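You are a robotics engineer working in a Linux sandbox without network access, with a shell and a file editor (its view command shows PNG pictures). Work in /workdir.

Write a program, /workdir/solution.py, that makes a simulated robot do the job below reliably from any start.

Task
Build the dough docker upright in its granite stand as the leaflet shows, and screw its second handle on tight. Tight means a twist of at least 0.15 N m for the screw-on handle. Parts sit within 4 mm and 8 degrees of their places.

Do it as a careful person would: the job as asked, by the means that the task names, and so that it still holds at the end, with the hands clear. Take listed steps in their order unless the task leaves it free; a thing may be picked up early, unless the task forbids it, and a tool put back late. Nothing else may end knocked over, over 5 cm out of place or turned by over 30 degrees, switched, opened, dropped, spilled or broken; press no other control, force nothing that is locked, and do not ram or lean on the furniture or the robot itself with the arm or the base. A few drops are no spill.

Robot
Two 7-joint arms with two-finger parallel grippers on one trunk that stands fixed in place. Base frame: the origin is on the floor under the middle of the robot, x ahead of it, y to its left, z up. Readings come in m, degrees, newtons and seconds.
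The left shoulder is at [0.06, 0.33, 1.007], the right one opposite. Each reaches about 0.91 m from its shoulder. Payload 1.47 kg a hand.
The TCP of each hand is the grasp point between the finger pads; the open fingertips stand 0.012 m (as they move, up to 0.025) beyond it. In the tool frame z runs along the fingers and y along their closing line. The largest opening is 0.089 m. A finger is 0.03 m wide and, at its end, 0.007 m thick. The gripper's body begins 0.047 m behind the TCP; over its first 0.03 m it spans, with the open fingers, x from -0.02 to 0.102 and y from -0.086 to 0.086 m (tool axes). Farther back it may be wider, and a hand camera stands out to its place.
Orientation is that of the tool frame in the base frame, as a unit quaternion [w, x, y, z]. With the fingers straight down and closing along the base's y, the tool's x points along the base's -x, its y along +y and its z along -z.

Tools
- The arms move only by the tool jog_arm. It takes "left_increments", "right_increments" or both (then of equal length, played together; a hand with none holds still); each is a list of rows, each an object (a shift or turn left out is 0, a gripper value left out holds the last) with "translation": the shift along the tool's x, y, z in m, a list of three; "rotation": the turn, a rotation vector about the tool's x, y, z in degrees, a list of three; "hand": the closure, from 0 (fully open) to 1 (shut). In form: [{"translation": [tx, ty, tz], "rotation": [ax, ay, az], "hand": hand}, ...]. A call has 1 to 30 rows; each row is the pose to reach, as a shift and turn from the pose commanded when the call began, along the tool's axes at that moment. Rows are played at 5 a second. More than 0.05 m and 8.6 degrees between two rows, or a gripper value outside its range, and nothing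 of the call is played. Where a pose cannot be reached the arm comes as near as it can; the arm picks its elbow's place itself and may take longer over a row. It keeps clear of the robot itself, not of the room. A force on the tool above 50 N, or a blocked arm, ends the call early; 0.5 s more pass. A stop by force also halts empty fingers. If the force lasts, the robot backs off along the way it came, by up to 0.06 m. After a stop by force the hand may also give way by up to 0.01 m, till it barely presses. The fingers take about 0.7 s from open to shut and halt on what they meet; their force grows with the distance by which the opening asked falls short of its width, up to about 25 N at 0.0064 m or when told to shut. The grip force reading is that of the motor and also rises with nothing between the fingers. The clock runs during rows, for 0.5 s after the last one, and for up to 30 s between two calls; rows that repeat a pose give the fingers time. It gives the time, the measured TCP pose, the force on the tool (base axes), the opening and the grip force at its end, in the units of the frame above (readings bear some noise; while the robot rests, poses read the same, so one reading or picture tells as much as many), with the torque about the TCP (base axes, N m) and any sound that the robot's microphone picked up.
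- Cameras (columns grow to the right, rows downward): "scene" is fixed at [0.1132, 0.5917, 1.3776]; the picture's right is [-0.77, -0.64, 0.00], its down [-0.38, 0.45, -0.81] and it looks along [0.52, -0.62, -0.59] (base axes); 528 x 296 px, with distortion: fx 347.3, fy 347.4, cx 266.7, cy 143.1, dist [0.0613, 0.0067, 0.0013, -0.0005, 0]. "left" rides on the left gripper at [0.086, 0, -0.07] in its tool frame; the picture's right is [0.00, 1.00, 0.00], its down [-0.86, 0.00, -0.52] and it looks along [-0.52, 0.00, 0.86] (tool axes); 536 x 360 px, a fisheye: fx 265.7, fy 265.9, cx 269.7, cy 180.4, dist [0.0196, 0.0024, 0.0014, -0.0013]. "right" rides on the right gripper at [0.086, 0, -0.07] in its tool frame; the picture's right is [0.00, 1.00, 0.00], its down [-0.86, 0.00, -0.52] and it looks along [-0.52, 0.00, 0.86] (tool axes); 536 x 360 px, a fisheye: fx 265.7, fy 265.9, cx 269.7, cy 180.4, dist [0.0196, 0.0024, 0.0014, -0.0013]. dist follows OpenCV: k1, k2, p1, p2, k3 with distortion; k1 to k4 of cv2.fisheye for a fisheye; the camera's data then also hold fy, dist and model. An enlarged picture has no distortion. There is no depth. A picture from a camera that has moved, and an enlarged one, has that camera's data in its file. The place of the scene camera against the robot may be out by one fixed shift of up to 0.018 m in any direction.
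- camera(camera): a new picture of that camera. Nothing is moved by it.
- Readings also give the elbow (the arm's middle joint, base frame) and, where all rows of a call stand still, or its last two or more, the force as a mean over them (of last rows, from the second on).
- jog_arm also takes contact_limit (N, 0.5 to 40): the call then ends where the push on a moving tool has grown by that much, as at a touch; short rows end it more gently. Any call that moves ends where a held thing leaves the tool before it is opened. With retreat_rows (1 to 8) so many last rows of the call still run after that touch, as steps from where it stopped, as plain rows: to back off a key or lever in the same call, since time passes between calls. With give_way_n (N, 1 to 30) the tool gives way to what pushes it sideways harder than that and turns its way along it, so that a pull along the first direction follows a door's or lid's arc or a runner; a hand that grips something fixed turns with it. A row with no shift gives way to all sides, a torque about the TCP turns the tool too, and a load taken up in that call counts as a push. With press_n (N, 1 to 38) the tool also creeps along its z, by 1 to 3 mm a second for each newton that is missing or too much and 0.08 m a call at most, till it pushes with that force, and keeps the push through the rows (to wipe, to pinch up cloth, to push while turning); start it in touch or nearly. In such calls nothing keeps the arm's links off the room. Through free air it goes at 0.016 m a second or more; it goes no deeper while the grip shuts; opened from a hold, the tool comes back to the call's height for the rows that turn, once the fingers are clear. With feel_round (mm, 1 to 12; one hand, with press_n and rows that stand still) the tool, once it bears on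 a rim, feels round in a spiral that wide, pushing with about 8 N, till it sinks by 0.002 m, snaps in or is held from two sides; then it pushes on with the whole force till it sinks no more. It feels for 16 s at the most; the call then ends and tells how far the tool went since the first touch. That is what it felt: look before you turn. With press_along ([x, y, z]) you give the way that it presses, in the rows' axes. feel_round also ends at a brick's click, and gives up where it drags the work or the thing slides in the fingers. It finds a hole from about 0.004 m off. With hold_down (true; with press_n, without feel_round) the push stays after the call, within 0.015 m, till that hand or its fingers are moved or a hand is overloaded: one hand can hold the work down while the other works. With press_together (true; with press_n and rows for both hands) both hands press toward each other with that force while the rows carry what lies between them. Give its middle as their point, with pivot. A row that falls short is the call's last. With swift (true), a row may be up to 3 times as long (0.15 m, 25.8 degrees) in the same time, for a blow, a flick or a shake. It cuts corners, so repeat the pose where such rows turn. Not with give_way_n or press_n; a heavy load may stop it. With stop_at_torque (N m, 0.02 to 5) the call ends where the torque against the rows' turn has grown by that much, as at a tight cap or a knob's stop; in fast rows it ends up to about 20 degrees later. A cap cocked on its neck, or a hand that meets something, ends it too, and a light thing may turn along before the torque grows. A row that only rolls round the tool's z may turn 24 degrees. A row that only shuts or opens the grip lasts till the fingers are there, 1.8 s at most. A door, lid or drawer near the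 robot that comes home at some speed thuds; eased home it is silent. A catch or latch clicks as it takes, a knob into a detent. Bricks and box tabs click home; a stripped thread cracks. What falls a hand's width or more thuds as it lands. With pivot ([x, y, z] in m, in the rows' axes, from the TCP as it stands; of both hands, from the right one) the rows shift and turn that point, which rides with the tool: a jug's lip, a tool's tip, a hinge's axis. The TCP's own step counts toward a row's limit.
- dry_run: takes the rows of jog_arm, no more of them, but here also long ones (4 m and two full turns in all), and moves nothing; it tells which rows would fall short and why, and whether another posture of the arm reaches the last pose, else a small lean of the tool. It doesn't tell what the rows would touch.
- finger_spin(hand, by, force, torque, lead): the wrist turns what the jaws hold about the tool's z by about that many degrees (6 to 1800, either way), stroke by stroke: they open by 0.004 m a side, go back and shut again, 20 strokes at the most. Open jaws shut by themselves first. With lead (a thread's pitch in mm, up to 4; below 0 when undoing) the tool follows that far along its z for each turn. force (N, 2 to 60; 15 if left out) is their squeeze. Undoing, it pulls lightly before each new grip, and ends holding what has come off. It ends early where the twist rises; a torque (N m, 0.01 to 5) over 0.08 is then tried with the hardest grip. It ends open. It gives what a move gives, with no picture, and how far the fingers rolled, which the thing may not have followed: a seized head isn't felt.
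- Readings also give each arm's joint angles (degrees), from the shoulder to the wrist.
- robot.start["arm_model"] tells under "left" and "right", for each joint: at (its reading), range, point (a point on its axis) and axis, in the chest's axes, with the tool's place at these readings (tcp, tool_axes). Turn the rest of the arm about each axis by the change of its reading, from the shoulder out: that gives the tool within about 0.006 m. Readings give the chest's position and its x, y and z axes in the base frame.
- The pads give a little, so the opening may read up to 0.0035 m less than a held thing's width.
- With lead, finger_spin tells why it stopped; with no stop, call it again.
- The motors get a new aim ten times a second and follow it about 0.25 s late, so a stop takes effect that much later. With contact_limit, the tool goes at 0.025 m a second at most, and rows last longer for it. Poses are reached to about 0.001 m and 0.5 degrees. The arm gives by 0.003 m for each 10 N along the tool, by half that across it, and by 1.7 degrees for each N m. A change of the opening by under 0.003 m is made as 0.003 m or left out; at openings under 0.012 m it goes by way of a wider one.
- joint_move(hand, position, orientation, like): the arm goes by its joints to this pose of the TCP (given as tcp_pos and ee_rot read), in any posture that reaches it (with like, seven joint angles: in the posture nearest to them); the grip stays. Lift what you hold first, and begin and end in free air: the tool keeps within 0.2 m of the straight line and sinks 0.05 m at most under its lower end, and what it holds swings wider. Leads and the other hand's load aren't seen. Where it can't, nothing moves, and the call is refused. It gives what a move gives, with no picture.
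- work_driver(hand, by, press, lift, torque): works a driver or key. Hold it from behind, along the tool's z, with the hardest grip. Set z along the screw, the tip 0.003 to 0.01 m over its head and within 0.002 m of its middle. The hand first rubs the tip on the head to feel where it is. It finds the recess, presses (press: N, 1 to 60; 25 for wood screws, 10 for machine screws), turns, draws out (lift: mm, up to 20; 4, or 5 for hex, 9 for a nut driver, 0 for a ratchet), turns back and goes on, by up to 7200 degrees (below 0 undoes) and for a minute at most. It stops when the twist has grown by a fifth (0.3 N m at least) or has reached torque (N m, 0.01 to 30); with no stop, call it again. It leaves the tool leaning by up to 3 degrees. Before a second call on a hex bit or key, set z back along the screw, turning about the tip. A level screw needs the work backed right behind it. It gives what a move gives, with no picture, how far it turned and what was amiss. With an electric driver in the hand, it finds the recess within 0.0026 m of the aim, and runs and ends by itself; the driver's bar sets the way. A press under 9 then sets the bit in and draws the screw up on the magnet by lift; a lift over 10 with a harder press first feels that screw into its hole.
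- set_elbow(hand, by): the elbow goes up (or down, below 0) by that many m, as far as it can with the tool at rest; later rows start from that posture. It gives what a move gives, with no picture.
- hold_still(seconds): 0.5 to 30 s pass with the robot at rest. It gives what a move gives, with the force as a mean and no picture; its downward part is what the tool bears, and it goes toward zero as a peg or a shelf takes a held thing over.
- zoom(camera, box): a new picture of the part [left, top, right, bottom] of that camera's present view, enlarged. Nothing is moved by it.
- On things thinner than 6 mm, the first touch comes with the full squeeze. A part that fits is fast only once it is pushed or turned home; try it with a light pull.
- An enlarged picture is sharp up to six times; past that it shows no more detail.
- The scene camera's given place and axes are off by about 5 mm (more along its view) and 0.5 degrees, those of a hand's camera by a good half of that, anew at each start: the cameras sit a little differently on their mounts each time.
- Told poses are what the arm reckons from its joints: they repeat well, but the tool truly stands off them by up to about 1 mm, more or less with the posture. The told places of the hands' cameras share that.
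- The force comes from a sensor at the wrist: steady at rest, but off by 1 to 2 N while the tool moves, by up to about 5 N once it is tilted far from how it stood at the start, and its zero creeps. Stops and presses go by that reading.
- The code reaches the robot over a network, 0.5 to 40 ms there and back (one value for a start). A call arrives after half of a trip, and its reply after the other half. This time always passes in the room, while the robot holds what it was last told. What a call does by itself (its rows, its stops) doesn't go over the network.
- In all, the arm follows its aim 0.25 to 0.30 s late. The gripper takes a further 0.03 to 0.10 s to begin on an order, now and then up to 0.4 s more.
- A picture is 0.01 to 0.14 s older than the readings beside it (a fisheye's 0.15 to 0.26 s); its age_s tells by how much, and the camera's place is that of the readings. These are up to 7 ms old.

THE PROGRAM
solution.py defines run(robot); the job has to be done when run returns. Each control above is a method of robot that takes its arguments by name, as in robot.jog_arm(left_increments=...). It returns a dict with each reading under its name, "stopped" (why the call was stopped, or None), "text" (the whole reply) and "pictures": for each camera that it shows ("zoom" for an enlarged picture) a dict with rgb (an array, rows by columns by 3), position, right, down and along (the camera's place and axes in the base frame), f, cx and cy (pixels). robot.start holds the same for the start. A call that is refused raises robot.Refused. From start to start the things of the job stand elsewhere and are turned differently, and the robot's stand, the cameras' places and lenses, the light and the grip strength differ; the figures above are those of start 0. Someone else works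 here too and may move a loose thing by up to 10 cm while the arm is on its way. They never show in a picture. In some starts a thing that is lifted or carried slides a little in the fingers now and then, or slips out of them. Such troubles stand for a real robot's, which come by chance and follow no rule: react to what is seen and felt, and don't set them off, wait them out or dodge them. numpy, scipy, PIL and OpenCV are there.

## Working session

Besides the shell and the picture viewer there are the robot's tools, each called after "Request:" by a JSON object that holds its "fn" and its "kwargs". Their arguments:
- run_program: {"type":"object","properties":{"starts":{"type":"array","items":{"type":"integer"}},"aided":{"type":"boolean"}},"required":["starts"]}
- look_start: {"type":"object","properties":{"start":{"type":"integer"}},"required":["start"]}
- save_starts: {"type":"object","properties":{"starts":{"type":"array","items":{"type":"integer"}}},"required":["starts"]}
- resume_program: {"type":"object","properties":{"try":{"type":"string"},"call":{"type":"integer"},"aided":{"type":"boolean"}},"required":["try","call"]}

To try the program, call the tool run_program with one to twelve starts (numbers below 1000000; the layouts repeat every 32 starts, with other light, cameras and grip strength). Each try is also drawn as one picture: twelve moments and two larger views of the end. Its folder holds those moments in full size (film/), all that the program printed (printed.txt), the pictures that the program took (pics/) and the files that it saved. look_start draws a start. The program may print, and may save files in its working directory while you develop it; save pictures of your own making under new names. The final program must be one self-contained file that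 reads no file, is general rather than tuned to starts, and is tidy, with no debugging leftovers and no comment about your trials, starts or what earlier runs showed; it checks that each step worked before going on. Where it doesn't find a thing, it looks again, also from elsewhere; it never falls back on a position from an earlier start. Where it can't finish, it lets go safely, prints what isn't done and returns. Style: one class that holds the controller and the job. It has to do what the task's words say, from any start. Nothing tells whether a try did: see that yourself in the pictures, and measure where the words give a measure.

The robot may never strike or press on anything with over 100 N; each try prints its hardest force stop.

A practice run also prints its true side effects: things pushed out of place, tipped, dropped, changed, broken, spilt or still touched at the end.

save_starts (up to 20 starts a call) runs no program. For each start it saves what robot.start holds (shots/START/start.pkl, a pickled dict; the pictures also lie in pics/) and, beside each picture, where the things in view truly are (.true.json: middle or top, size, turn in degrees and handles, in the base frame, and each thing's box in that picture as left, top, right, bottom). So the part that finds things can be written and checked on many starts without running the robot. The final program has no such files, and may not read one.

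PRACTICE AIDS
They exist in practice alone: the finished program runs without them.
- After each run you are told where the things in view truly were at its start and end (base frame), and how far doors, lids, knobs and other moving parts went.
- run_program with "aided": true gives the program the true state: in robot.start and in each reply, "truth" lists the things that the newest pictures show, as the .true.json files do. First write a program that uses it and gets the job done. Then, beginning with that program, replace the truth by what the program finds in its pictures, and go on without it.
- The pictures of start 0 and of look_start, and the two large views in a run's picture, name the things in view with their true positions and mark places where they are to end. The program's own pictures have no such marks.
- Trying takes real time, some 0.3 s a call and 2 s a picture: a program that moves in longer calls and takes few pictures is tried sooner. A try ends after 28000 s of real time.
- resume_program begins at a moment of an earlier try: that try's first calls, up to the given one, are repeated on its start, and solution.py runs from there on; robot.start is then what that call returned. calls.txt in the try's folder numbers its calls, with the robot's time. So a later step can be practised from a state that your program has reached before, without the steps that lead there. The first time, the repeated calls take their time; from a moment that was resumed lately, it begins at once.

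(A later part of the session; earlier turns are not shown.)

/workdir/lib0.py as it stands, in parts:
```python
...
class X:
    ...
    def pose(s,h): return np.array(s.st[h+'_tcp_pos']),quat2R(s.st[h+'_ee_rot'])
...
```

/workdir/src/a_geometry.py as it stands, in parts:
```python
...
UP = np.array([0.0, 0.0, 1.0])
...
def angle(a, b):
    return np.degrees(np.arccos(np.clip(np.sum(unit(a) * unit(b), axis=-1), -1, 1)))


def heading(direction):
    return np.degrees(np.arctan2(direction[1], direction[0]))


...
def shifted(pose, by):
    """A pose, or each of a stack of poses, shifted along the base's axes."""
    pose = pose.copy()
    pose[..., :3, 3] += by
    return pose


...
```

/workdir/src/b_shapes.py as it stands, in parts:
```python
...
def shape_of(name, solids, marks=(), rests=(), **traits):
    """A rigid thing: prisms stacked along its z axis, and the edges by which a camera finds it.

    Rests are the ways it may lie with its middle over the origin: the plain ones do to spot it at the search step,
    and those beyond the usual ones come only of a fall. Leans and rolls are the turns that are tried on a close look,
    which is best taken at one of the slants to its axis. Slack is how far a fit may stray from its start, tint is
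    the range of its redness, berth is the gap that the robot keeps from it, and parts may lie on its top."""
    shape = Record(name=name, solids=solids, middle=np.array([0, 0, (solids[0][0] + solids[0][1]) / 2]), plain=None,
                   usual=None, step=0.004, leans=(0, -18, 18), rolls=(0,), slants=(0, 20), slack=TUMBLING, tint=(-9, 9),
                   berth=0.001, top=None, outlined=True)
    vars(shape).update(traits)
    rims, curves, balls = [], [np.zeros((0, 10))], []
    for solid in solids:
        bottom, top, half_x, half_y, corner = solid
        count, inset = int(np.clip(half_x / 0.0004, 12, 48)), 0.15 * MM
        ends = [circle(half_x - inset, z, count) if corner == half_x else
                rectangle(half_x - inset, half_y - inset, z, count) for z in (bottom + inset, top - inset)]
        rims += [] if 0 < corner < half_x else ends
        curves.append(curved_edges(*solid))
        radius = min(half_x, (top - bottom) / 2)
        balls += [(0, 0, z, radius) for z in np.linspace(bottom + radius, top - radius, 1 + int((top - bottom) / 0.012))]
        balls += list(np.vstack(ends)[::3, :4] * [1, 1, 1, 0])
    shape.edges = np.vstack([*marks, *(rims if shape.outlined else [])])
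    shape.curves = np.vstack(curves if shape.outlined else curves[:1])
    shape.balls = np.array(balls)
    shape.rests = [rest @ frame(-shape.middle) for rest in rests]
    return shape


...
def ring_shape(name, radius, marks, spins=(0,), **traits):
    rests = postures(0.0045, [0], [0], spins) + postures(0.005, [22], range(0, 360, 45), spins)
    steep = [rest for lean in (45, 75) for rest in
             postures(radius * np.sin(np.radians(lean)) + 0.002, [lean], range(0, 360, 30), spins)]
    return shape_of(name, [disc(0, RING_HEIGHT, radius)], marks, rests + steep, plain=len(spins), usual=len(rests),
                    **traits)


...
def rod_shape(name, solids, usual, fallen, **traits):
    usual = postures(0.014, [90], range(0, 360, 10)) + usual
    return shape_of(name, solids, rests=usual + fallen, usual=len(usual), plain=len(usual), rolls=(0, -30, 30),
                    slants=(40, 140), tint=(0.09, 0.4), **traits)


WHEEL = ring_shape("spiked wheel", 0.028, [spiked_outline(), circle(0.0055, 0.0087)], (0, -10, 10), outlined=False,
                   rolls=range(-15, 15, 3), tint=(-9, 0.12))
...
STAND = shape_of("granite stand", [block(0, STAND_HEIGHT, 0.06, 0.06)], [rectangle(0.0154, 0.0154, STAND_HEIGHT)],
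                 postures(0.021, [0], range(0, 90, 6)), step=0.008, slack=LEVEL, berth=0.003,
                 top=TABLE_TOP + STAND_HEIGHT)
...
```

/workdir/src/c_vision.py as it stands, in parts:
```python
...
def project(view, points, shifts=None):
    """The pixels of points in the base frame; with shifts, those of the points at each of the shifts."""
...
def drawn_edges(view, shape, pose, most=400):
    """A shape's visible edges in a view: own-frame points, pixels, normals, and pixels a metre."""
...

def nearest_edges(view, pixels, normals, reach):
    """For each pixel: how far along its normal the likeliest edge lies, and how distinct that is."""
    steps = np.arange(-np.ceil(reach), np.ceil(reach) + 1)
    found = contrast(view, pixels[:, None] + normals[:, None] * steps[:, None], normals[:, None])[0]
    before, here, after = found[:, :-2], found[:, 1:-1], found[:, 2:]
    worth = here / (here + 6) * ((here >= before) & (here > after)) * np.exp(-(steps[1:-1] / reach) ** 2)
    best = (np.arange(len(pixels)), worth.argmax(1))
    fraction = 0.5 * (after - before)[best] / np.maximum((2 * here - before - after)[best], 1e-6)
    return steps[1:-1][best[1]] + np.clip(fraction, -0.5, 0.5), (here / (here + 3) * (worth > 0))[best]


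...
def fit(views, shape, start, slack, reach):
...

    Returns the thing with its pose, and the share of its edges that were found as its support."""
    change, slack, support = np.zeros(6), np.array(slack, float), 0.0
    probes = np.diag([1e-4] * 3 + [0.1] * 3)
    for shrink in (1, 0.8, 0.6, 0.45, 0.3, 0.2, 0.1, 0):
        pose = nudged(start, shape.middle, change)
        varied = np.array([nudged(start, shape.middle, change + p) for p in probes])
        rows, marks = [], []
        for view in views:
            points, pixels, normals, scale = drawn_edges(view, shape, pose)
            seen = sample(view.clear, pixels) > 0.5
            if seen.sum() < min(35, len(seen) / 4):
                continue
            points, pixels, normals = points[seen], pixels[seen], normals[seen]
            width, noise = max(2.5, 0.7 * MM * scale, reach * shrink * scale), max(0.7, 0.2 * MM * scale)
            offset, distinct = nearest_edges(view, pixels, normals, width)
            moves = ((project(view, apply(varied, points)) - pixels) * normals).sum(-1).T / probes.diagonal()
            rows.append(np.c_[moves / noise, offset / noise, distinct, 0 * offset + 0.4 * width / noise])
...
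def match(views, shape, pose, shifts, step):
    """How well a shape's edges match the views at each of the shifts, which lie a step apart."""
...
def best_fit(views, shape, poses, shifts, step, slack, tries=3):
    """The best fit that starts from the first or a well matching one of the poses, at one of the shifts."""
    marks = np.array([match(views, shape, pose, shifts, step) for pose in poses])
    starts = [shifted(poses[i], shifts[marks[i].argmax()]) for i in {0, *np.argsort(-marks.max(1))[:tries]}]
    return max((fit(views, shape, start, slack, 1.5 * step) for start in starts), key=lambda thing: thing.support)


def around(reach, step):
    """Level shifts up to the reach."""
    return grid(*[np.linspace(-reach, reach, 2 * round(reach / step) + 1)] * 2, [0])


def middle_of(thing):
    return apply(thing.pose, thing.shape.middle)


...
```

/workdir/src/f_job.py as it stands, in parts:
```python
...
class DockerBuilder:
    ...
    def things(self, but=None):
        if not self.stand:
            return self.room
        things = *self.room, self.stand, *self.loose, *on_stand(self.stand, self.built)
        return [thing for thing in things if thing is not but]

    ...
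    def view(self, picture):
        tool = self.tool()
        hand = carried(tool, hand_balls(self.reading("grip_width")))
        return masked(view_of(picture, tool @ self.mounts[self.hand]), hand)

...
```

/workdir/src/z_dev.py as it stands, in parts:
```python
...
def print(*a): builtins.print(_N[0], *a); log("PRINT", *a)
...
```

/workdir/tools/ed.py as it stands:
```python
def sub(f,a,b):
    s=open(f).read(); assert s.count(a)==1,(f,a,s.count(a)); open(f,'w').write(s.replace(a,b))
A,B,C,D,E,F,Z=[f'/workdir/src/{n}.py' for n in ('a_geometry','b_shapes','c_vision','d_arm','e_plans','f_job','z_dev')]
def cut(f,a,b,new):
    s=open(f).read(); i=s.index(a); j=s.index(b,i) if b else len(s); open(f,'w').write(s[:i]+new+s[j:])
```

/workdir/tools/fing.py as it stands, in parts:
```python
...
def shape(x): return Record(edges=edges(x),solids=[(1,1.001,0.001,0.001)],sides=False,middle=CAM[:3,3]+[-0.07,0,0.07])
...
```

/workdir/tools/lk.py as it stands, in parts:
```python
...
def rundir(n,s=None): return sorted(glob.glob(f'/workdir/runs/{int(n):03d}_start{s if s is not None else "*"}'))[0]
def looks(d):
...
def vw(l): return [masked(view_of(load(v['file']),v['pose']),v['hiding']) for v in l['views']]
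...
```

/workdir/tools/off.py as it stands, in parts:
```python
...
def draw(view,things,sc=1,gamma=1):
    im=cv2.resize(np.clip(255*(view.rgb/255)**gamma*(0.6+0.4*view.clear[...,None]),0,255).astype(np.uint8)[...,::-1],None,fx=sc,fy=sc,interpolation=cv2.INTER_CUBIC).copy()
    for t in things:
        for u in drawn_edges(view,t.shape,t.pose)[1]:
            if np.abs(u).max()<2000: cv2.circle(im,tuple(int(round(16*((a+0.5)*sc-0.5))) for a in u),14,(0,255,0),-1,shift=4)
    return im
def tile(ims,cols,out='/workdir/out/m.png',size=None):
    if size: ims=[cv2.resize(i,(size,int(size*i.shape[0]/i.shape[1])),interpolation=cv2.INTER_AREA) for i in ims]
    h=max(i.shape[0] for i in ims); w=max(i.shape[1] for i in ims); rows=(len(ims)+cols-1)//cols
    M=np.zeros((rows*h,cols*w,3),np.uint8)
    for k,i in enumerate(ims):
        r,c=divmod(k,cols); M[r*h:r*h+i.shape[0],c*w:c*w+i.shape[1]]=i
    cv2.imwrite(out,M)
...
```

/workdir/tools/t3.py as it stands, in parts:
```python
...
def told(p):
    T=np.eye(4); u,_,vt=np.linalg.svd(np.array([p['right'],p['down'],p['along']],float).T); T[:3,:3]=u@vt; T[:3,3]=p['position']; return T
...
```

```bash
cd /workdir; sed -n 290,540p src/f_job.py; cat src/z_dev.py; cat tools/t14.py
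```

```text
            self.jog(end, step=0.003, press_n=7, press_along=(-UP @ self.aim[:3, :3]).tolist())
            self.go(lifted(self.aim))

    def fetch(self, shape):
        if self.outdated:
            self.survey()
        part, plan = self.choose(shape)
        self.use(plan.hand)
        self.fingers(FULL_OPENING)
        self.travel(backed(part.pose @ plan.grip), plan.joints)
        earlier = part.pose
        self.see(part, 0.008)
        if shape not in STACK:
            part.pose = rolled_like(part.pose, earlier)
        grasp = part.pose @ plan.grip
        self.fingers(plan.held.grips.opening)
        self.go(backed(grasp, APPROACH / 2))
        if self.feel(grasp, 5) > 0.003:
            raise RuntimeError("the fingers met something on the way to it")
        self.grip(plan.held.grips)
        self.held, self.loose = plan.held, [other for other in self.loose if other is not part]
        self.held.pose[:3, 3] += relative(self.tool(), grasp)[:3, 3] * [1, 0, 1]
        self.go(lifted(self.aim))

    # ---- delivering it
    def carrying(self):
        return Record(shape=self.held.shape, pose=self.tool() @ self.held.pose)

    def sight(self, *marks):
        """Measures how the part sits in the fingers and, by a mark on the docker, where that stands."""
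        views = self.look(self.carrying(), *marks)
        part = in_fingers(views, self.carrying(), self.tool())
        self.held.pose = rolled_like(relative(self.tool(), part.pose), self.held.pose)
        for mark in marks:
            seen = level_fit(views, mark, 0.01)
            if min(seen.support, part.support) < CLEARLY_SEEN:
                self.outdated = self.held.tries > 1
                raise RuntimeError("it can't be lined up with its place")
            yaw = heading((seen if mark is self.stand else self.stand).pose[:3, 0])
            self.stand.pose = frame((*seen.pose[:2, 3], TABLE_TOP), (0, 0, yaw))

    def hover(self, place, height):
        """Brings the held part over a place, and returns the tool's pose with the part down there."""
        down = place @ np.linalg.inv(self.held.pose)
        self.go(shifted(down, UP * height))
        return down

    def release(self):
        opening, self.held = self.held.grips.opening, None
        self.fingers(opening)
        self.go(backed(self.aim))

    def deliver(self):
        """Brings the held part to the docker, or else puts it down to be taken anew."""
        shape, plan = self.held.shape, self.plan_delivery()
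        nudge = NUDGES[self.held.tries % len(NUDGES)]
        self.held.tries += 1
        self.offered = None
        self.travel(plan.lookout, plan.joints)
        if not plan.final:
            self.sight()
            self.feel(shifted(self.hover(plan.place, plan.descent), -0.003 * UP), 2.5)
            self.loose.insert(0, self.carrying())
            self.release()
            return
        place = relative(self.stand.pose, plan.place)
        self.sight([thing for thing in self.things()[::-1] if thing.shape in (STAND, AXLE, WHEEL)][0]
                   if self.built else self.stand)
        ahead = level_ahead(self.aim)
        place = shifted(self.stand.pose @ place, nudge[0] * ahead + nudge[1] * np.cross(UP, ahead))
        if shape is HANDLE:
            self.screw_on(self.hover(place, plan.descent))
        else:
            self.offered = Record(shape=shape, pose=rise(self.seat_height()))
            self.slide_on(self.hover(place, plan.descent))

    def slide_on(self, down):
        """Lowers the axle into its socket or a ring onto the axle, and lets go once it is well in.

        The square socket takes the axle only when their sides agree, so after a miss that is turned either way."""
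        mouth, spare, force = (AXLE_TIP, 0, 4) if self.built else (STAND_HEIGHT, 0.004, 9)
        self.feel(shifted(down, -spare * UP), force)
        if self.carrying().pose[2, 3] > TABLE_TOP + mouth - 0.008:
            if not self.built:
                self.held.pose = self.held.pose @ spin(6 * self.held.tries * (-1) ** self.held.tries)
            raise RuntimeError("it didn't go in")
        self.release()

    def confirm(self):
        """Checks that the part last offered to the docker sits in its place, looking from elsewhere if need be."""
        part = Record(shape=self.offered.shape, pose=self.stand.pose @ self.offered.pose)
        for again in range(4):
            if again:
                self.go_near(part, again - 1)
            if level_fit(self.look(part), part, 0.004).support > SURELY_SEEN:
                self.built.append(self.offered)
                self.offered = None
                return
        self.offered = None
        raise RuntimeError("it isn't in its place")

    # ---- the screw-on handle
    def screwed(self, pose, degrees):
        """A pose turned clockwise about the docker's axis, and sunk as the thread would sink it."""
        axis = self.stand.pose[:3, 3]
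        return frame(axis - UP * THREAD_PITCH * degrees / 360, (0, 0, -degrees)) @ shifted(pose, -axis)

    def stroke(self, home, end, **options):
        """Turns the hand about the docker's axis to so many degrees past a pose; tells whether it got there."""
        start = self.turned(home, self.aim)
        turns = np.linspace(start, end, int(abs(end - start) / 7.5) + 2)[1:]
        return not self.jog(*[self.screwed(home, turn) for turn in turns], turn=8.5, **options)

    @staticmethod
    def turned(home, pose):
        return -turn_of(pose @ np.linalg.inv(home))[2]

    def twist(self):
        """The torque on the hand about the docker's axis."""
        lever = self.reading("tcp_pos") - self.stand.pose[:3, 3]
        return self.reading("torque")[2] + np.cross(lever, self.reading("wrist_force"))[2]

    def start_thread(self, down):
        """Sets the handle on the stud and turns it under pressure; a light pull tells whether the thread took."""
        weight = self.rest()
        self.feel(shifted(down, -0.008 * UP), 3)
        home = self.aim
        self.stroke(home, STROKE, press_n=5, press_along=(-UP @ home[:3, :3]).tolist())
        # A press leaves the commanded pose some way under the tool, so the rise is measured.
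        for _ in range(6):
            self.jog(shifted(self.aim, 0.003 * UP))
            self.aim = self.tool()
            if self.aim[2, 3] > home[2, 3] + 0.002:
                break
        if self.rest() > weight - 2:
            raise RuntimeError("the thread didn't take")
        self.jog(self.screwed(home, STROKE))
        return home

    def turn_down(self, home, twist):
        """One stroke: fast while the handle runs free, in small steps once it bears. Returns the last twist.

        It is tight at a hard stop, or when it has borne a firm twist for as far as the stack can give."""
        idle, steps = self.twist(), 4 * (twist > SNUG)
        self.fingers(0)
        if self.reading("grip_width") < 0.02:
            raise RuntimeError("it has come off the axle")
        for _ in range(STROKE):
            if steps or twist > SNUG:
                self.stroke(home, self.turned(home, self.aim) + 2)
                steps = max(steps - 1, 0)
            else:
                self.borne, steps = 0, 0 if self.stroke(home, STROKE, stop_at_torque=SNUG + 0.02) else 6
            twist = self.twist() - idle
            self.borne += 2 * (twist > FIRM)
            self.tight = twist > TIGHT or self.borne > BEARING_TURN
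            if self.tight or self.turned(home, self.aim) > STROKE - 1:
                break
        return twist

    def screw_on(self, down):
        """Starts the handle and screws it down stroke by stroke. It is let go only once the thread holds it."""
        home = self.start_thread(down)
        grip, self.held, twist = self.held.pose, None, 0
        for strokes in range(1, 2 * FULL_TURNS * 360 // STROKE):
            self.fingers(0.05)
            home = shifted(home, -UP * THREAD_PITCH * STROKE / 360)
            self.stroke(home, self.turned(home, self.aim) - STROKE)
            twist = self.turn_down(home, twist)
            if self.tight:
                break
        roll = heading(relative(self.stand.pose, self.tool() @ grip)[:3, 0])
        self.offered = Record(shape=HANDLE, pose=rise(self.seat_height()) @ spin(roll))
        self.tight = self.tight and strokes * STROKE > (FULL_TURNS - 2) * 360
        self.fingers(0.05)
        self.go(backed(self.aim))

    # ---- the whole
    def recover(self):
        """Gets the hand clear after a setback."""
        self.outdated = self.outdated or not self.held
        self.jog(shifted(self.aim, LIFT * UP) if self.held else backed(self.aim))

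    def persist(self, task, step):
        """Repeats a step till it tells that the task is done, and gets clear after each setback."""
        self.setbacks, stuck = 0, False
        for _ in range(PATIENCE):
            try:
                if stuck:
                    stuck = False
                    self.recover()
                if step():
                    return
            except RuntimeError as setback:
                print(f"{task}: {setback}")
                self.setbacks, stuck = self.setbacks + 1, True
        raise RuntimeError(f"gave up on the {task}")

    def get_ready(self):
        for hand in SIDES:
            self.hand = hand
            self.aim = self.tool()
            self.go(shifted(self.aim, UP * max(1.1 - self.aim[2, 3], 0)))
            self.park()
            self.go(shifted(self.aim, [0.03 * (self.setbacks % 4), 0, 0]))
            self.calibrate()
        return True

    def advance(self):
        """Takes the next step with the part that is due, and tells whether that is now on the docker."""
        count = len(self.built)
        if self.held:
            self.deliver()
        elif self.offered:
            self.confirm()
        else:
            self.fetch(ORDER[count])
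        return len(self.built) > count

    def withdraw(self):
        """Puts down what is still held, and parks the hand."""
        self.outdated = True
        if self.held and self.setbacks < 3:
            self.deliver()
        elif self.held:
            self.feel(shifted(self.aim, UP * (TABLE_TOP - self.aim[2, 3])), 3)
            self.release()
        self.park()
        return True

    def build(self):
        try:
            self.persist("cameras", self.get_ready)
            for shape in ORDER:
                self.persist(shape.name, self.advance)
        except RuntimeError as failure:
            missing = ", ".join(shape.name for shape in ORDER[len(self.built):])
            print(f"Not done ({failure}). Still to go on: {missing}.")
        if not self.tight:
            print("Not done: the screw-on handle isn't screwed down tight.")
        with suppress(RuntimeError):
            self.persist("withdrawal", self.withdraw)


def run(robot):
    DockerBuilder(robot).build()


# ================================================================ development hooks
import pickle, time, os, builtins, traceback
_log = open("log.txt", "w")
def log(*a): builtins.print(*a, file=_log, flush=True)
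def print(*a): builtins.print(_N[0], *a); log("PRINT", *a)
np.set_printoptions(suppress=True, linewidth=250, precision=4)
_B = DockerBuilder; _ME = []; _N = [0]; _LOOKS = []
_call = _B.call
def _logged_call(self, control, **k):
    _ME[:] = [self]; _N[0] += 1
    try: r = _call(self, control, **k)
    except RuntimeError as e: log(_N[0], control, "REFUSED", e); raise
    h = self.hand; s = self.state
    open("clock.txt", "a").write(f"{_N[0]} {time.time():.1f} {s['time']}\n")
    opts = {a: (np.round(b, 2).tolist() if not isinstance(b, str) else b) for a, b in k.items() if "incre" not in a and a not in ("position", "orientation", "hand", "seconds", "camera")}
    rows = k.get(h + "_increments")
    if rows: opts["n"] = len(rows); opts.update({"hand": round(rows[0]["hand"], 2)} if "hand" in rows[0] else {})
    if control in ("zoom", "camera"): log(_N[0], control, h, opts)
    else: log(_N[0], control, h[0], opts, "t", s["time"], s[h + "_tcp_pos"], "q", np.round(s[h + "_joint angles"]).astype(int).tolist(), "w", s[h + "_grip_width"], "F", s.get(h + "_mean force") if control == "hold_still" else s[h + "_wrist_force"], "Tz", s[h + "_torque"][2], ("STOP " + r["stopped"]) if r["stopped"] else "", *[l for l in r["text"].split("\n") if "sound" in l or "heard" in l or "felt" in l or "short" in l])
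    return r
_B.call = _logged_call
_view_of = view_of; _masked = masked
def view_of(picture, pose):
    v = _view_of(picture, pose); v.number = _N[0]; v.hiding = ()
    return v
def masked(view, balls):
    v = _masked(view, balls); v.hiding = balls
    return v
def _truth(name, c):
    tr = _ME[0].state.get("truth") or []
    tr = [t for t in (tr["things"] if isinstance(tr, dict) else tr) if name.split()[-1] in t["name"]]
    if not tr: return ""
    t = min(tr, key=lambda t: length(c - t["centre"]))
    return f"ERR {np.round((c - t['centre']) * 1000, 1)} T{t['tilt']} Y{t['yaw']}"
def _tell(tag, t):
    so = np.array(t.shape.solids); c = apply(t.pose, np.array([0, 0, (so[:, 0].min() + so[:, 1].max()) / 2]))
    log("   ", tag, t.shape.name, c, "sup %.2f tilt %.1f hd %.1f" % (t.support, angle(t.pose[:3, 2], UP), heading(t.pose[:3, 0])), _truth(t.shape.name, c))
_DEPTH = [0]
def _wrap_fit(name):
    inner = globals()[name]
    def outer(views, *a, **k):
        _DEPTH[0] += 1; t0 = time.process_time()
        try: r = inner(views, *a, **k)
        finally: _DEPTH[0] -= 1
        if not _DEPTH[0]:
            found = [*r[0][1:], r[1], *r[2]] if name == "scene_in" else [r]
            for t in found: _tell(name, t)
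            if time.process_time() - t0 > 3: log("    cpu", name, round(time.process_time() - t0, 1))
            _LOOKS.append(dict(kind=name, views=[dict(number=v.number, hiding=v.hiding, pose=v.pose) for v in views], tool=_ME[0].tool(), found=[(t.shape.name, t.pose, t.support) for t in found], args=[(x.shape.name, x.pose) if isinstance(x, Record) and hasattr(x, "pose") else x.name if isinstance(x, Record) else None if name == "scene_in" else x for x in a[:2]], truth=_ME[0].state.get("truth")))
            pickle.dump(_LOOKS, open("looks.pkl", "wb"))
        return r
    globals()[name] = outer
for _name in ("best_fit", "settled", "in_fingers", "level_fit", "scene_in"): _wrap_fit(_name)
def _wrap_method(name, show):
    inner = getattr(_B, name)
    def outer(self, *a, **k):
        t0 = time.process_time(); r = inner(self, *a, **k)
        log("  >", name, show(self, r, *a), "cpu %.1f" % (time.process_time() - t0)); return r
    setattr(_B, name, outer)
_wrap_method("plan_pick", lambda s, r, p, g: r and f"{p.shape.name} w {g.width} {r.hand} cost {r.cost:.2f} tilt {angle(r.grip[:3, 2], -UP):.0f} at {r.grip[:3, 3]}")
_wrap_method("plan_delivery", lambda s, r: f"final {r.final} cost {r.cost:.2f} place {r.place[:3, 3]} q {r.joints.round()}")
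_wrap_method("calibrate", lambda s, r: f"{relative(CAMERA, s.mounts[s.hand])[:3, 3] * 1000} {turn_of(relative(CAMERA, s.mounts[s.hand]))}")
_wrap_method("persist", lambda s, r, *a: f"======== built {len(s.built)} setbacks {s.setbacks} {a[0]}")
_wrap_method("turn_down", lambda s, r, *a: f"twist {r:.2f} borne {s.borne} tight {s.tight}")
_run = run
def run(robot):
    try: _run(robot)
    except Exception: builtins.print(traceback.format_exc()[-1500:]); log(traceback.format_exc())
from t9 import *
# re-run surveys: RUN.START:index:built:thorough
def builtlist(n):
    b=[]
    for s in ORDER[:n]: b.append(Record(shape=s,pose=rise(SOCKET_FLOOR+(FLANGE_TOP+RING_HEIGHT*(len(b)-1) if b else 0))))
    return b
if __name__=='__main__':
  for a in sys.argv[1:]:
    run,i,n,th=a.split(':'); L=looks(rundir(*run.split('.'))); l=[l for l in L if l['kind']=='scene_in'][int(i)]
    t0=time.time(); room,stand,parts=scene_in(vw(l),builtlist(int(n)),ORDER[int(n):],int(th))
    print(a,'%.0fs'%(time.time()-t0)); old=things(l)
    for t in room[1:]+[stand]+parts:
        o=[x for x in old if x.shape is t.shape and length(middle_of(x)-middle_of(t))<0.012]
        print('  ',t.shape.name.split()[-1],middle_of(t).round(3),'%.2f'%t.support,'tilt %.0f'%angle(t.pose[:3,2],UP),'was %.2f %s'%(o[0].support,((middle_of(t)-middle_of(o[0]))*1000).round()) if o else 'NEW')
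```

```bash
cd /workdir/tools; cat t9.py lk.py; grep -n "scene_in\|PRINT" ../runs/020_start3/log.txt | cut -c1-150 | sed -n 1,5p;  grep -n "PRINT" ../runs/020_start3/log.txt | cut -c1-150 | head -20
```

```text
from lk import *
# re-run the close looks of a run with the present code
def room_of(L,n):
    s=[l for l in L if l['kind']=='scene_in' and l['n']<=n][-1]
    return [t for t in things(s) if t.shape in (BOARD,WALL,LEAFLET,HOLDER)], things(s)
def err(l,t):
    tr=l['truth']; tr=tr['things'] if isinstance(tr,dict) else tr
    so=np.array(t.shape.solids); c=apply(t.pose,np.array([0,0,(so[:,0].min()+so[:,1].max())/2]))
    tr=[x for x in tr or [] if t.shape.name.split()[-1] in x['name']]
    if not tr: return 'sup %.2f tilt %.1f'%(t.support,angle(t.pose[:3,2],UP))
    x=min(tr,key=lambda x:length(c-x['centre']))
    return 'sup %.2f tilt %4.1f/%2d err %s'%(t.support,angle(t.pose[:3,2],UP),x['tilt'],np.round((c-x['centre'])*1000,1))
def prior(run,sh,ps):
    if int(run.split('.')[0])>20 or len(ps)<10: return ps[0]
    return ps[5] if sh is WHEEL and len(ps)==90 else ps[0] if len(ps)<70 else ps[len(ps)//2-1]
if __name__=='__main__':
  ims=[]
  for run in sys.argv[1].split(','):
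    L=looks(rundir(*run.split('.'))); names=sys.argv[2:]
    for i,l in enumerate(L):
        if l['kind']=='settled' and (not names or any(a in l['found'][0][0] for a in names)):
            b=L[i-1]; sh=SH[l['found'][0][0]]; v=vw(l); room,all_=room_of(L,l['n']); ps=b['args'][1]
            t0=time.time()
            prev=[k for k in L[:i-1] if k['kind'] in('settled','scene_in')][-1]
            first=not(prev['kind']=='settled' and prev['found'][0][0]==sh.name and l['n']-prev['n']<8)
            part=Record(shape=sh,pose=prior(run,sh,ps)); reach=0.016 if first else 0.008; step=max(0.0015,reach/8)
            s=best_fit(v,sh,guesses(part),around(reach,step),step,sh.slack,tries=6); r=settled(v,s,room)
            print(run,l['n'],sh.name[:6],'1st' if first else '2nd','OLD',err(l,things(l)[0]),'| FREE %.2f'%s.support,'NEW',err(l,r),'roll %.1f hd %.1f'%((heading(UP@r.pose[:3,:3])+45)%90-45,heading(r.pose[:3,0])%90),'%.1fs'%(time.time()-t0))
            ims.append(draw(v[0],[r]))
  tile(ims[:12],4,size=400)
from off import *
SH={s.name:s for s in (WHEEL,SPACER,COLLAR,HANDLE,AXLE,STAND,HOLDER,BOARD,LEAFLET,WALL,FINGERS)}
def rundir(n,s=None): return sorted(glob.glob(f'/workdir/runs/{int(n):03d}_start{s if s is not None else "*"}'))[0]
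def looks(d):
    L=pickle.load(open(d+'/looks.pkl','rb'))
    nums=[int(l.split()[0]) for l in open(d+'/log.txt') if len(l.split())>1 and l.split()[1] in('zoom','camera') and 'REFUSED' not in l]
    fs=[f for f in sorted(glob.glob(d+'/pics/*.png'),key=lambda f:int(f.split('/')[-1].split('_')[0])) if not f.split('/')[-1].startswith('000_')]
    m=dict(zip(nums[::-1],fs[::-1])) if len(fs)>=len(nums) else dict(zip(nums,fs))
    for l in L:
        for v in l['views']: v['file']=m.get(v['number'])
        l['n']=l['views'][-1]['number']
    return L
def vw(l): return [masked(view_of(load(v['file']),v['pose']),v['hiding']) for v in l['views']]
def things(l): return [Record(shape=SH[n],pose=p,support=s) for n,p,s in l['found']]
if __name__=='__main__':
    d=rundir(*sys.argv[1].split('.')); L=looks(d); want=[int(a) for a in sys.argv[2:] if a.isdigit()]; names=[a for a in sys.argv[2:] if not a.isdigit()]
    ims=[]
    for n in sorted({l['n'] for l in L}):
        ls=[l for l in L if l['n']==n]
        if want and n not in want: continue
        if names and not any(a in l['kind']+l['found'][0][0] for l in ls for a in names if l['kind']!='scene_in' or a=='scene'): continue
        if any(l['kind']=='settled' for l in ls): ls=[l for l in ls if l['kind']=='settled']
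        for v in vw(ls[0]):
            im=draw(v,[t for l in ls for t in things(l)],gamma=0.8); cv2.putText(im,f"{n} "+' '.join('%.2f'%t.support for l in ls for t in things(l)[:2]),(5,25),0,0.8,(0,255,255),2); ims.append(im)
    k=len(ims); tile(ims,min(k,3) if k<=6 else 4 if k<=12 else 5,size=None if k<=6 else 400 if k<=12 else 320)
37:    scene_in board [ 0.6905 -0.4127  0.7434] sup 0.67 tilt 0.1 hd 0.0 
38:    scene_in board [0.6891 0.2151 0.744 ] sup 0.71 tilt 0.1 hd -0.2 
39:    scene_in wall [ 0.7305 -1.1919  1.74  ] sup 0.83 tilt 0.0 hd 0.0 
40:    scene_in leaflet [ 0.9763 -0.0581  0.875 ] sup 0.76 tilt 30.0 hd -0.2 
41:    scene_in wooden holder [ 0.7895 -0.4819  0.7626] sup 0.67 tilt 0.1 hd -0.7 
86:PRINT axle: it didn't go in
285:PRINT red spacer: the fingers didn't close on it
504:PRINT spiked wheel: it left the fingers
606:PRINT spiked wheel: it isn't where it was seen
644:PRINT spiked wheel: it isn't where it was seen
681:PRINT spiked wheel: it isn't where it was seen
727:PRINT spiked wheel: it isn't where it was seen
766:PRINT spiked wheel: it isn't where it was seen
805:PRINT spiked wheel: it isn't where it was seen
847:PRINT spiked wheel: it isn't where it was seen
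886:PRINT spiked wheel: it isn't where it was seen
929:PRINT spiked wheel: it isn't where it was seen
974:PRINT spiked wheel: it isn't where it was seen
1016:PRINT spiked wheel: it isn't where it was seen
1057:PRINT spiked wheel: it isn't where it was seen
1058:PRINT Not done (gave up on the spiked wheel). Still to go on: spiked wheel, steel collar, screw-on handle.
1059:PRINT Not done: the screw-on handle isn't screwed down tight.
```

```bash
cd /workdir/tools; cat off.py; sed -n 490,506p ../runs/020_start3/log.txt | cut -c1-220; cat > t15.py <<'E'
from t9 import *
run,i=sys.argv[1].split(':'); L=looks(rundir(*run.split('.'))); l=[l for l in L if l['kind']=='scene_in'][int(i)]
tile([draw(v,[],gamma=0.8) for v in vw(l)],3)
E
python t15.py 20.3:-3
```

```text
import os; os.environ['OMP_NUM_THREADS']='1'; os.environ['OPENBLAS_NUM_THREADS']='1'
import sys,pickle,json,glob,time
for _f in sorted(glob.glob('/workdir/src/[a-y]_*.py')): exec(compile(open(_f).read(),_f,'exec'),globals())
cv2.setNumThreads(1)
np.set_printoptions(suppress=True,linewidth=200)
def draw(view,things,sc=1,gamma=1):
    im=cv2.resize(np.clip(255*(view.rgb/255)**gamma*(0.6+0.4*view.clear[...,None]),0,255).astype(np.uint8)[...,::-1],None,fx=sc,fy=sc,interpolation=cv2.INTER_CUBIC).copy()
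    for t in things:
        for u in drawn_edges(view,t.shape,t.pose)[1]:
            if np.abs(u).max()<2000: cv2.circle(im,tuple(int(round(16*((a+0.5)*sc-0.5))) for a in u),14,(0,255,0),-1,shift=4)
    return im
def tile(ims,cols,out='/workdir/out/m.png',size=None):
    if size: ims=[cv2.resize(i,(size,int(size*i.shape[0]/i.shape[1])),interpolation=cv2.INTER_AREA) for i in ims]
    h=max(i.shape[0] for i in ims); w=max(i.shape[1] for i in ims); rows=(len(ims)+cols-1)//cols
    M=np.zeros((rows*h,cols*w,3),np.uint8)
    for k,i in enumerate(ims):
        r,c=divmod(k,cols); M[r*h:r*h+i.shape[0],c*w:c*w+i.shape[1]]=i
    cv2.imwrite(out,M)
def truth(s):
    seen={}
    for f in glob.glob(f'/workdir/shots/{s%32}/pics/*.true.json'):
        for t in json.load(open(f))['things']: seen[(t['name'],tuple(t['centre']))]=t
    return list(seen.values())
def load(png):
    j=json.load(open(png.replace('.png','.json'))); j['rgb']=cv2.imread(png)[...,::-1].copy(); return j
322 joint_move l {'like': [-6.61, -26.33, -0.0, 121.57, 1.83, 69.87, -7.04]} t 542.9 [0.4601, 0.3706, 1.1203] q [-6, -26, -1, 122, 2, 70, -7] w 0.0888 F [0.2, -0.1, 0.2] Tz 0.03 
323 jog_arm r {'n': 1, 'hand': 0.0} t 544.0 [0.4601, -0.3702, 1.1202] q [-6, -26, 0, 122, 2, 70, -7] w 0.0888 F [-0.5, 0.3, 0.5] Tz -0.01 
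324 joint_move r {'like': [45.79, 38.1, -0.0, 88.14, 2.55, 45.01, -107.21]} t 547.5 [0.5139, 0.1452, 0.8326] q [47, 38, -1, 88, 4, 45, -108] w 0.0888 F [-0.2, 0.7, 1.0] Tz -0.01 
325 hold_still r {} t 548.5 [0.5137, 0.1451, 0.8333] q [46, 38, -1, 88, 4, 45, -108] w 0.0888 F [0.1, 0.67, 0.86] Tz -0.01 
326 zoom right {'box': [203, 115, 337, 249]}
    best_fit spiked wheel [0.5245 0.1535 0.752 ] sup 0.88 tilt 19.2 hd 164.3 ERR [-0.5  0.5  1. ] T19 Y-76.0
    settled spiked wheel [0.524  0.1536 0.7525] sup 0.85 tilt 17.1 hd 164.4 ERR [-1.   0.6  1.5] T19 Y-76.0
327 jog_arm r {'n': 1, 'hand': 0.21} t 549.9 [0.5138, 0.1451, 0.8332] q [46, 38, -1, 88, 4, 45, -108] w 0.07 F [0.1, 0.7, 0.9] Tz -0.01 
328 jog_arm r {'n': 2} t 550.8 [0.5162, 0.1498, 0.8043] q [46, 42, 0, 87, 4, 43, -108] w 0.07 F [0.1, 0.7, 1.1] Tz -0.01 
329 jog_arm r {'contact_limit': 5, 'n': 8} t 552.9 [0.5175, 0.1525, 0.7734] q [46, 46, 0, 86, 3, 40, -108] w 0.07 F [0.0, 0.7, 0.9] Tz -0.01 
330 jog_arm r {'n': 1, 'hand': 1.0} t 554.6 [0.5183, 0.1531, 0.7741] q [46, 46, 0, 85, 4, 41, -108] w 0.0545 F [-0.2, 0.7, 0.8] Tz -0.02 
331 jog_arm r {'n': 2} t 555.7 [0.5167, 0.1507, 0.8336] q [45, 40, 1, 85, 3, 47, -107] w 0.0545 F [-0.1, 0.7, 1.0] Tz -0.02 
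  > plan_delivery final True cost 0.01 place [ 0.7046 -0.1125  0.9155] q [19. 20. -0. 91. -1. 54.  4.] cpu 0.2
332 joint_move r {'like': [19.15, 19.9, -0.0, 90.8, -1.17, 54.34, 4.26]} t 558.9 [0.6443, -0.0572, 0.964] q [24, 26, 1, 87, 2, 56, -23] w 0.0 F [-0.8, -1.1, 2.7] Tz -0.02 STOP stopped (right hand): the held thing left th
PRINT spiked wheel: it left the fingers
333 jog_arm r {'n': 2} t 559.8 [0.6325, -0.0621, 1.0191] q [23, 22, 1, 83, 3, 64, -23] w 0.0 F [0.1, 0.8, 0.5] Tz -0.02 
334 jog_arm r {'n': 1, 'hand': 0.0} t 561.1 [0.6328, -0.0619, 1.0205] q [23, 22, 1, 83, 3, 64, -23] w 0.0888 F [0.0, 0.6, 1.1] Tz -0.02 
```

View /workdir/out/m.png

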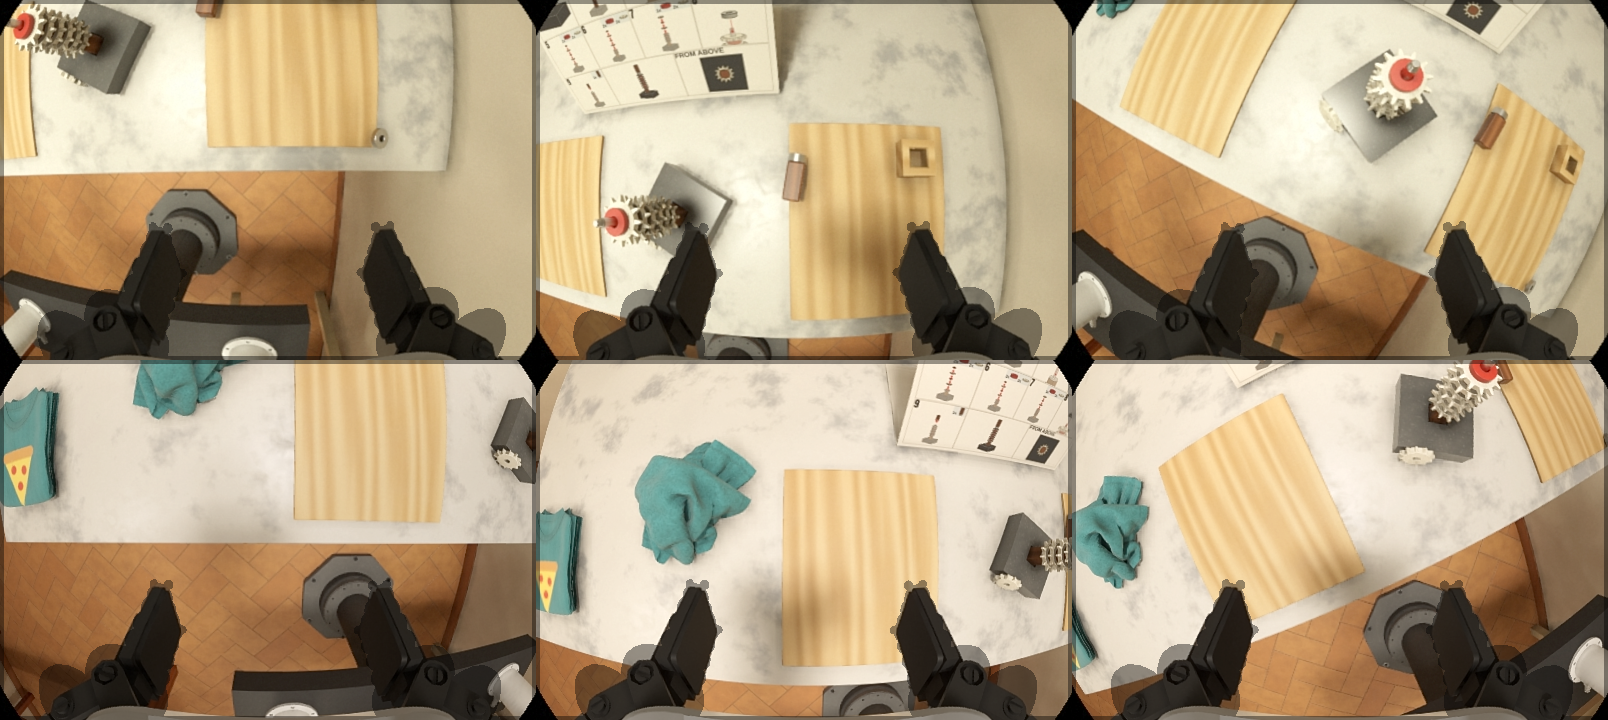

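```bash
cd /workdir/tools; cp -r ../src ../old/src_ctx7a; python - <<'E'
from ed import *
sub(B,"""and those beyond the usual ones come only of a fall. Leans and rolls are the turns that are tried on a close look,
    which is best taken at one of the slants to its axis. Slack is how far a fit may stray from its start, tint is
    the range of its redness, berth is the gap that the robot keeps from it, and parts may lie on its top.""",
"""and those beyond the usual ones come only of a fall. Leans and rolls are the turns that are tried on a close look,
    which is best taken at the angle of aspect to its axis; beyond the angle of blindness it can't be told. Slack is
    how far a fit may stray from its start, tint is the range of its redness, berth is the gap that the robot keeps
    from it, and parts may lie on its top.""")
sub(B,"rolls=(0,), slants=(0, 20), slack","rolls=(0,), aspect=0, blindness=180, slack")
sub(B,"slants=(40, 140), tint","aspect=90, tint")
sub(B,"""usual=len(rests),
                    **traits)""","""usual=len(rests),
                    blindness=68, **traits)""")
sub(C,'''def nearest_edges(''','''def telling(views, shape, pose):
    """Those of the views in which a shape could be told at a pose."""
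    return [view for view in views if angle(view.pose[:3, 3] - pose[:3, 3], pose[:3, 2]) < shape.blindness]


def nearest_edges(''')
sub(C,"""        for view in views:
            points, pixels, normals, scale = drawn_edges(view, shape, pose)""","""        for view in telling(views, shape, pose):
            points, pixels, normals, scale = drawn_edges(view, shape, pose)""")
sub(C,"""    for view in views:
        points, _, normals, scale""","""    for view in telling(views, shape, pose):
        points, _, normals, scale""")
E
(python t14.py 20.3:-3:13:1 > ../out/a.txt &  python t14.py 20.7:-3:13:1 > ../out/b.txt; wait); cat ../out/a.txt ../out/b.txt
```

```text
20.3:-3:13:1 142s
   board [ 0.691 -0.413  0.743] 0.69 tilt 0 was 0.69 [ 0. -0.  0.]
   board [0.689 0.216 0.744] 0.77 tilt 0 was 0.77 [-0.  0.  0.]
   wall [ 0.731 -1.192  1.74 ] 0.75 tilt 0 was 0.75 [0. 0. 0.]
   leaflet [ 0.978 -0.057  0.875] 0.78 tilt 30 was 0.76 [0. 0. 0.]
   holder [ 0.791 -0.482  0.762] 0.62 tilt 0 was 0.59 [-0.  0.  0.]
   stand [ 0.705 -0.112  0.761] 0.58 tilt 0 was 0.60 [ 0. -0. -0.]
   handle [ 0.756 -0.291  0.761] 0.67 tilt 87 was 0.64 [0. 0. 1.]
   wheel [ 0.98  -0.261  0.762] 0.54 tilt 43 NEW
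   wheel [ 0.991 -0.128  0.745] 0.50 tilt 34 NEW
   wheel [ 0.987 -0.2    0.763] 0.48 tilt 39 NEW
   wheel [0.948 0.    0.77 ] 0.41 tilt 82 NEW
   wheel [0.541 0.39  0.769] 0.38 tilt 79 NEW
   collar [ 0.545 -0.55   0.741] 0.56 tilt 1 was 0.55 [ -1.  -4. -10.]
20.7:-3:13:1 150s
   board [ 0.536 -0.244  0.743] 0.68 tilt 0 was 0.68 [ 0. -0.  0.]
   board [0.54  0.366 0.743] 0.77 tilt 0 was 0.77 [ 0. -0. -0.]
   wall [ 0.576 -1.045  1.74 ] 0.78 tilt 0 was 0.78 [ 0. -0.  0.]
   leaflet [0.82  0.03  0.873] 0.81 tilt 30 was 0.82 [0. 0. 0.]
   holder [ 0.636 -0.314  0.762] 0.59 tilt 0 was 0.58 [-0.  1.  1.]
   stand [0.532 0.076 0.761] 0.63 tilt 0 was 0.66 [0. 0. 0.]
   handle [ 0.717 -0.238  0.757] 0.73 tilt 83 was 0.71 [ 0.  0. -0.]
   wheel [0.509 0.031 0.786] 0.68 tilt 3 NEW
   wheel [0.466 0.225 0.745] 0.47 tilt 27 NEW
   wheel [0.726 0.558 0.746] 0.46 tilt 28 NEW
   wheel [ 0.657 -0.108  0.745] 0.42 tilt 31 NEW
   wheel [ 0.609 -0.109  0.745] 0.39 tilt 29 NEW
   collar [ 0.494 -0.402  0.743] 0.61 tilt 5 was 0.56 [-2. -2. -6.]
```

```bash
cd /workdir/tools; cat > t16.py <<'E'
from t14 import *
L=looks(rundir(20,3)); l=[l for l in L if l['kind']=='scene_in'][-3]; V=vw(l); T=things(l)
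tr=l['truth']; print([ (t['name'],t['centre'],t['tilt'],t['yaw']) for t in (tr['things'] if isinstance(tr,dict) else tr) if 'wheel' in t['name']])
stand=[t for t in T if t.shape is STAND][0]; print(stand.pose[:3,3],heading(stand.pose[:3,0]))
place=np.array([0.66,-0.055,0.74])
ims=[]
for some in (V[:3],V[3:]):
    m=np.array([match(some,WHEEL,shifted(r,place),around(0.008,0.004),0.004).max() for r in WHEEL.rests]); print(m.round(2), m.argmax())
    r=best_fit(some,WHEEL,[shifted(r,place) for r in WHEEL.rests],around(0.008,0.004),0.004,WHEEL.slack); print(middle_of(r),r.support,angle(r.pose[:3,2],UP))
for v in V:
    u=project(v,middle_of(r)[None])[0]; im=draw(v,[r],sc=5); x,y=(u*5).astype(int); im=np.pad(im,((300,300),(300,300),(0,0))); ims.append(im[y+150:y+450,x+150:x+450] if 0<y<1800 and 0<x<2680 else np.zeros((300,300,3),np.uint8))
tile(ims,3)
E
python t16.py
```

```text
[('spiked wheel', [0.66, -0.055, 0.767], 103, 57.0), ('spiked wheel', [0.706, -0.113, 0.845], 0, -89.0), ('spiked wheel', [0.705, -0.113, 0.917], 0, -60.0), ('spiked wheel', [0.706, -0.113, 0.863], 0, -90.0), ('spiked wheel', [0.705, -0.113, 0.827], 0, -60.0), ('spiked wheel', [0.706, -0.113, 0.881], 0, 51.0), ('spiked wheel', [0.705, -0.113, 0.899], 0, 166.0)]
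[ 0.70493373 -0.11180685  0.74000906] 60.515641700377074
[0.23 0.23 0.23 0.21 0.21 0.22 0.23 0.21 0.22 0.23 0.23 0.23 0.24 0.24 0.24 0.25 0.25 0.24 0.23 0.24 0.23 0.23 0.23 0.23 0.23 0.23 0.23 0.21 0.22 0.22 0.2  0.2  0.2  0.17 0.16 0.17 0.18 0.18 0.17
 0.19 0.21 0.2  0.28 0.3  0.28 0.27 0.28 0.27 0.22 0.22 0.24 0.19 0.19 0.2  0.21 0.22 0.2  0.23 0.23 0.22 0.23 0.23 0.22 0.   0.   0.   0.   0.   0.   0.   0.   0.   0.   0.   0.   0.   0.   0.
 0.   0.   0.   0.   0.   0.   0.16 0.15 0.15 0.18 0.19 0.19 0.23 0.23 0.24 0.28 0.27 0.29 0.29 0.28 0.29] 43
[ 0.65316595 -0.06027714  0.76182653] 0.31022787199871704 48.427577310715606
[0.27 0.29 0.27 0.31 0.3  0.29 0.29 0.28 0.28 0.27 0.29 0.26 0.26 0.25 0.27 0.25 0.25 0.25 0.22 0.24 0.26 0.22 0.23 0.23 0.29 0.3  0.29 0.34 0.33 0.33 0.33 0.33 0.32 0.32 0.32 0.32 0.28 0.29 0.29
 0.33 0.34 0.31 0.3  0.32 0.31 0.23 0.25 0.24 0.19 0.16 0.15 0.16 0.17 0.15 0.17 0.17 0.18 0.24 0.25 0.27 0.29 0.31 0.35 0.   0.   0.   0.33 0.36 0.35 0.27 0.27 0.27 0.3  0.29 0.28 0.33 0.32 0.36
 0.38 0.36 0.43 0.   0.   0.   0.   0.   0.   0.   0.   0.   0.   0.   0.   0.   0.   0.   0.   0.   0.  ] 80
[ 0.65897171 -0.05422107  0.76998333] 0.538839856125035 78.41155035735902
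```

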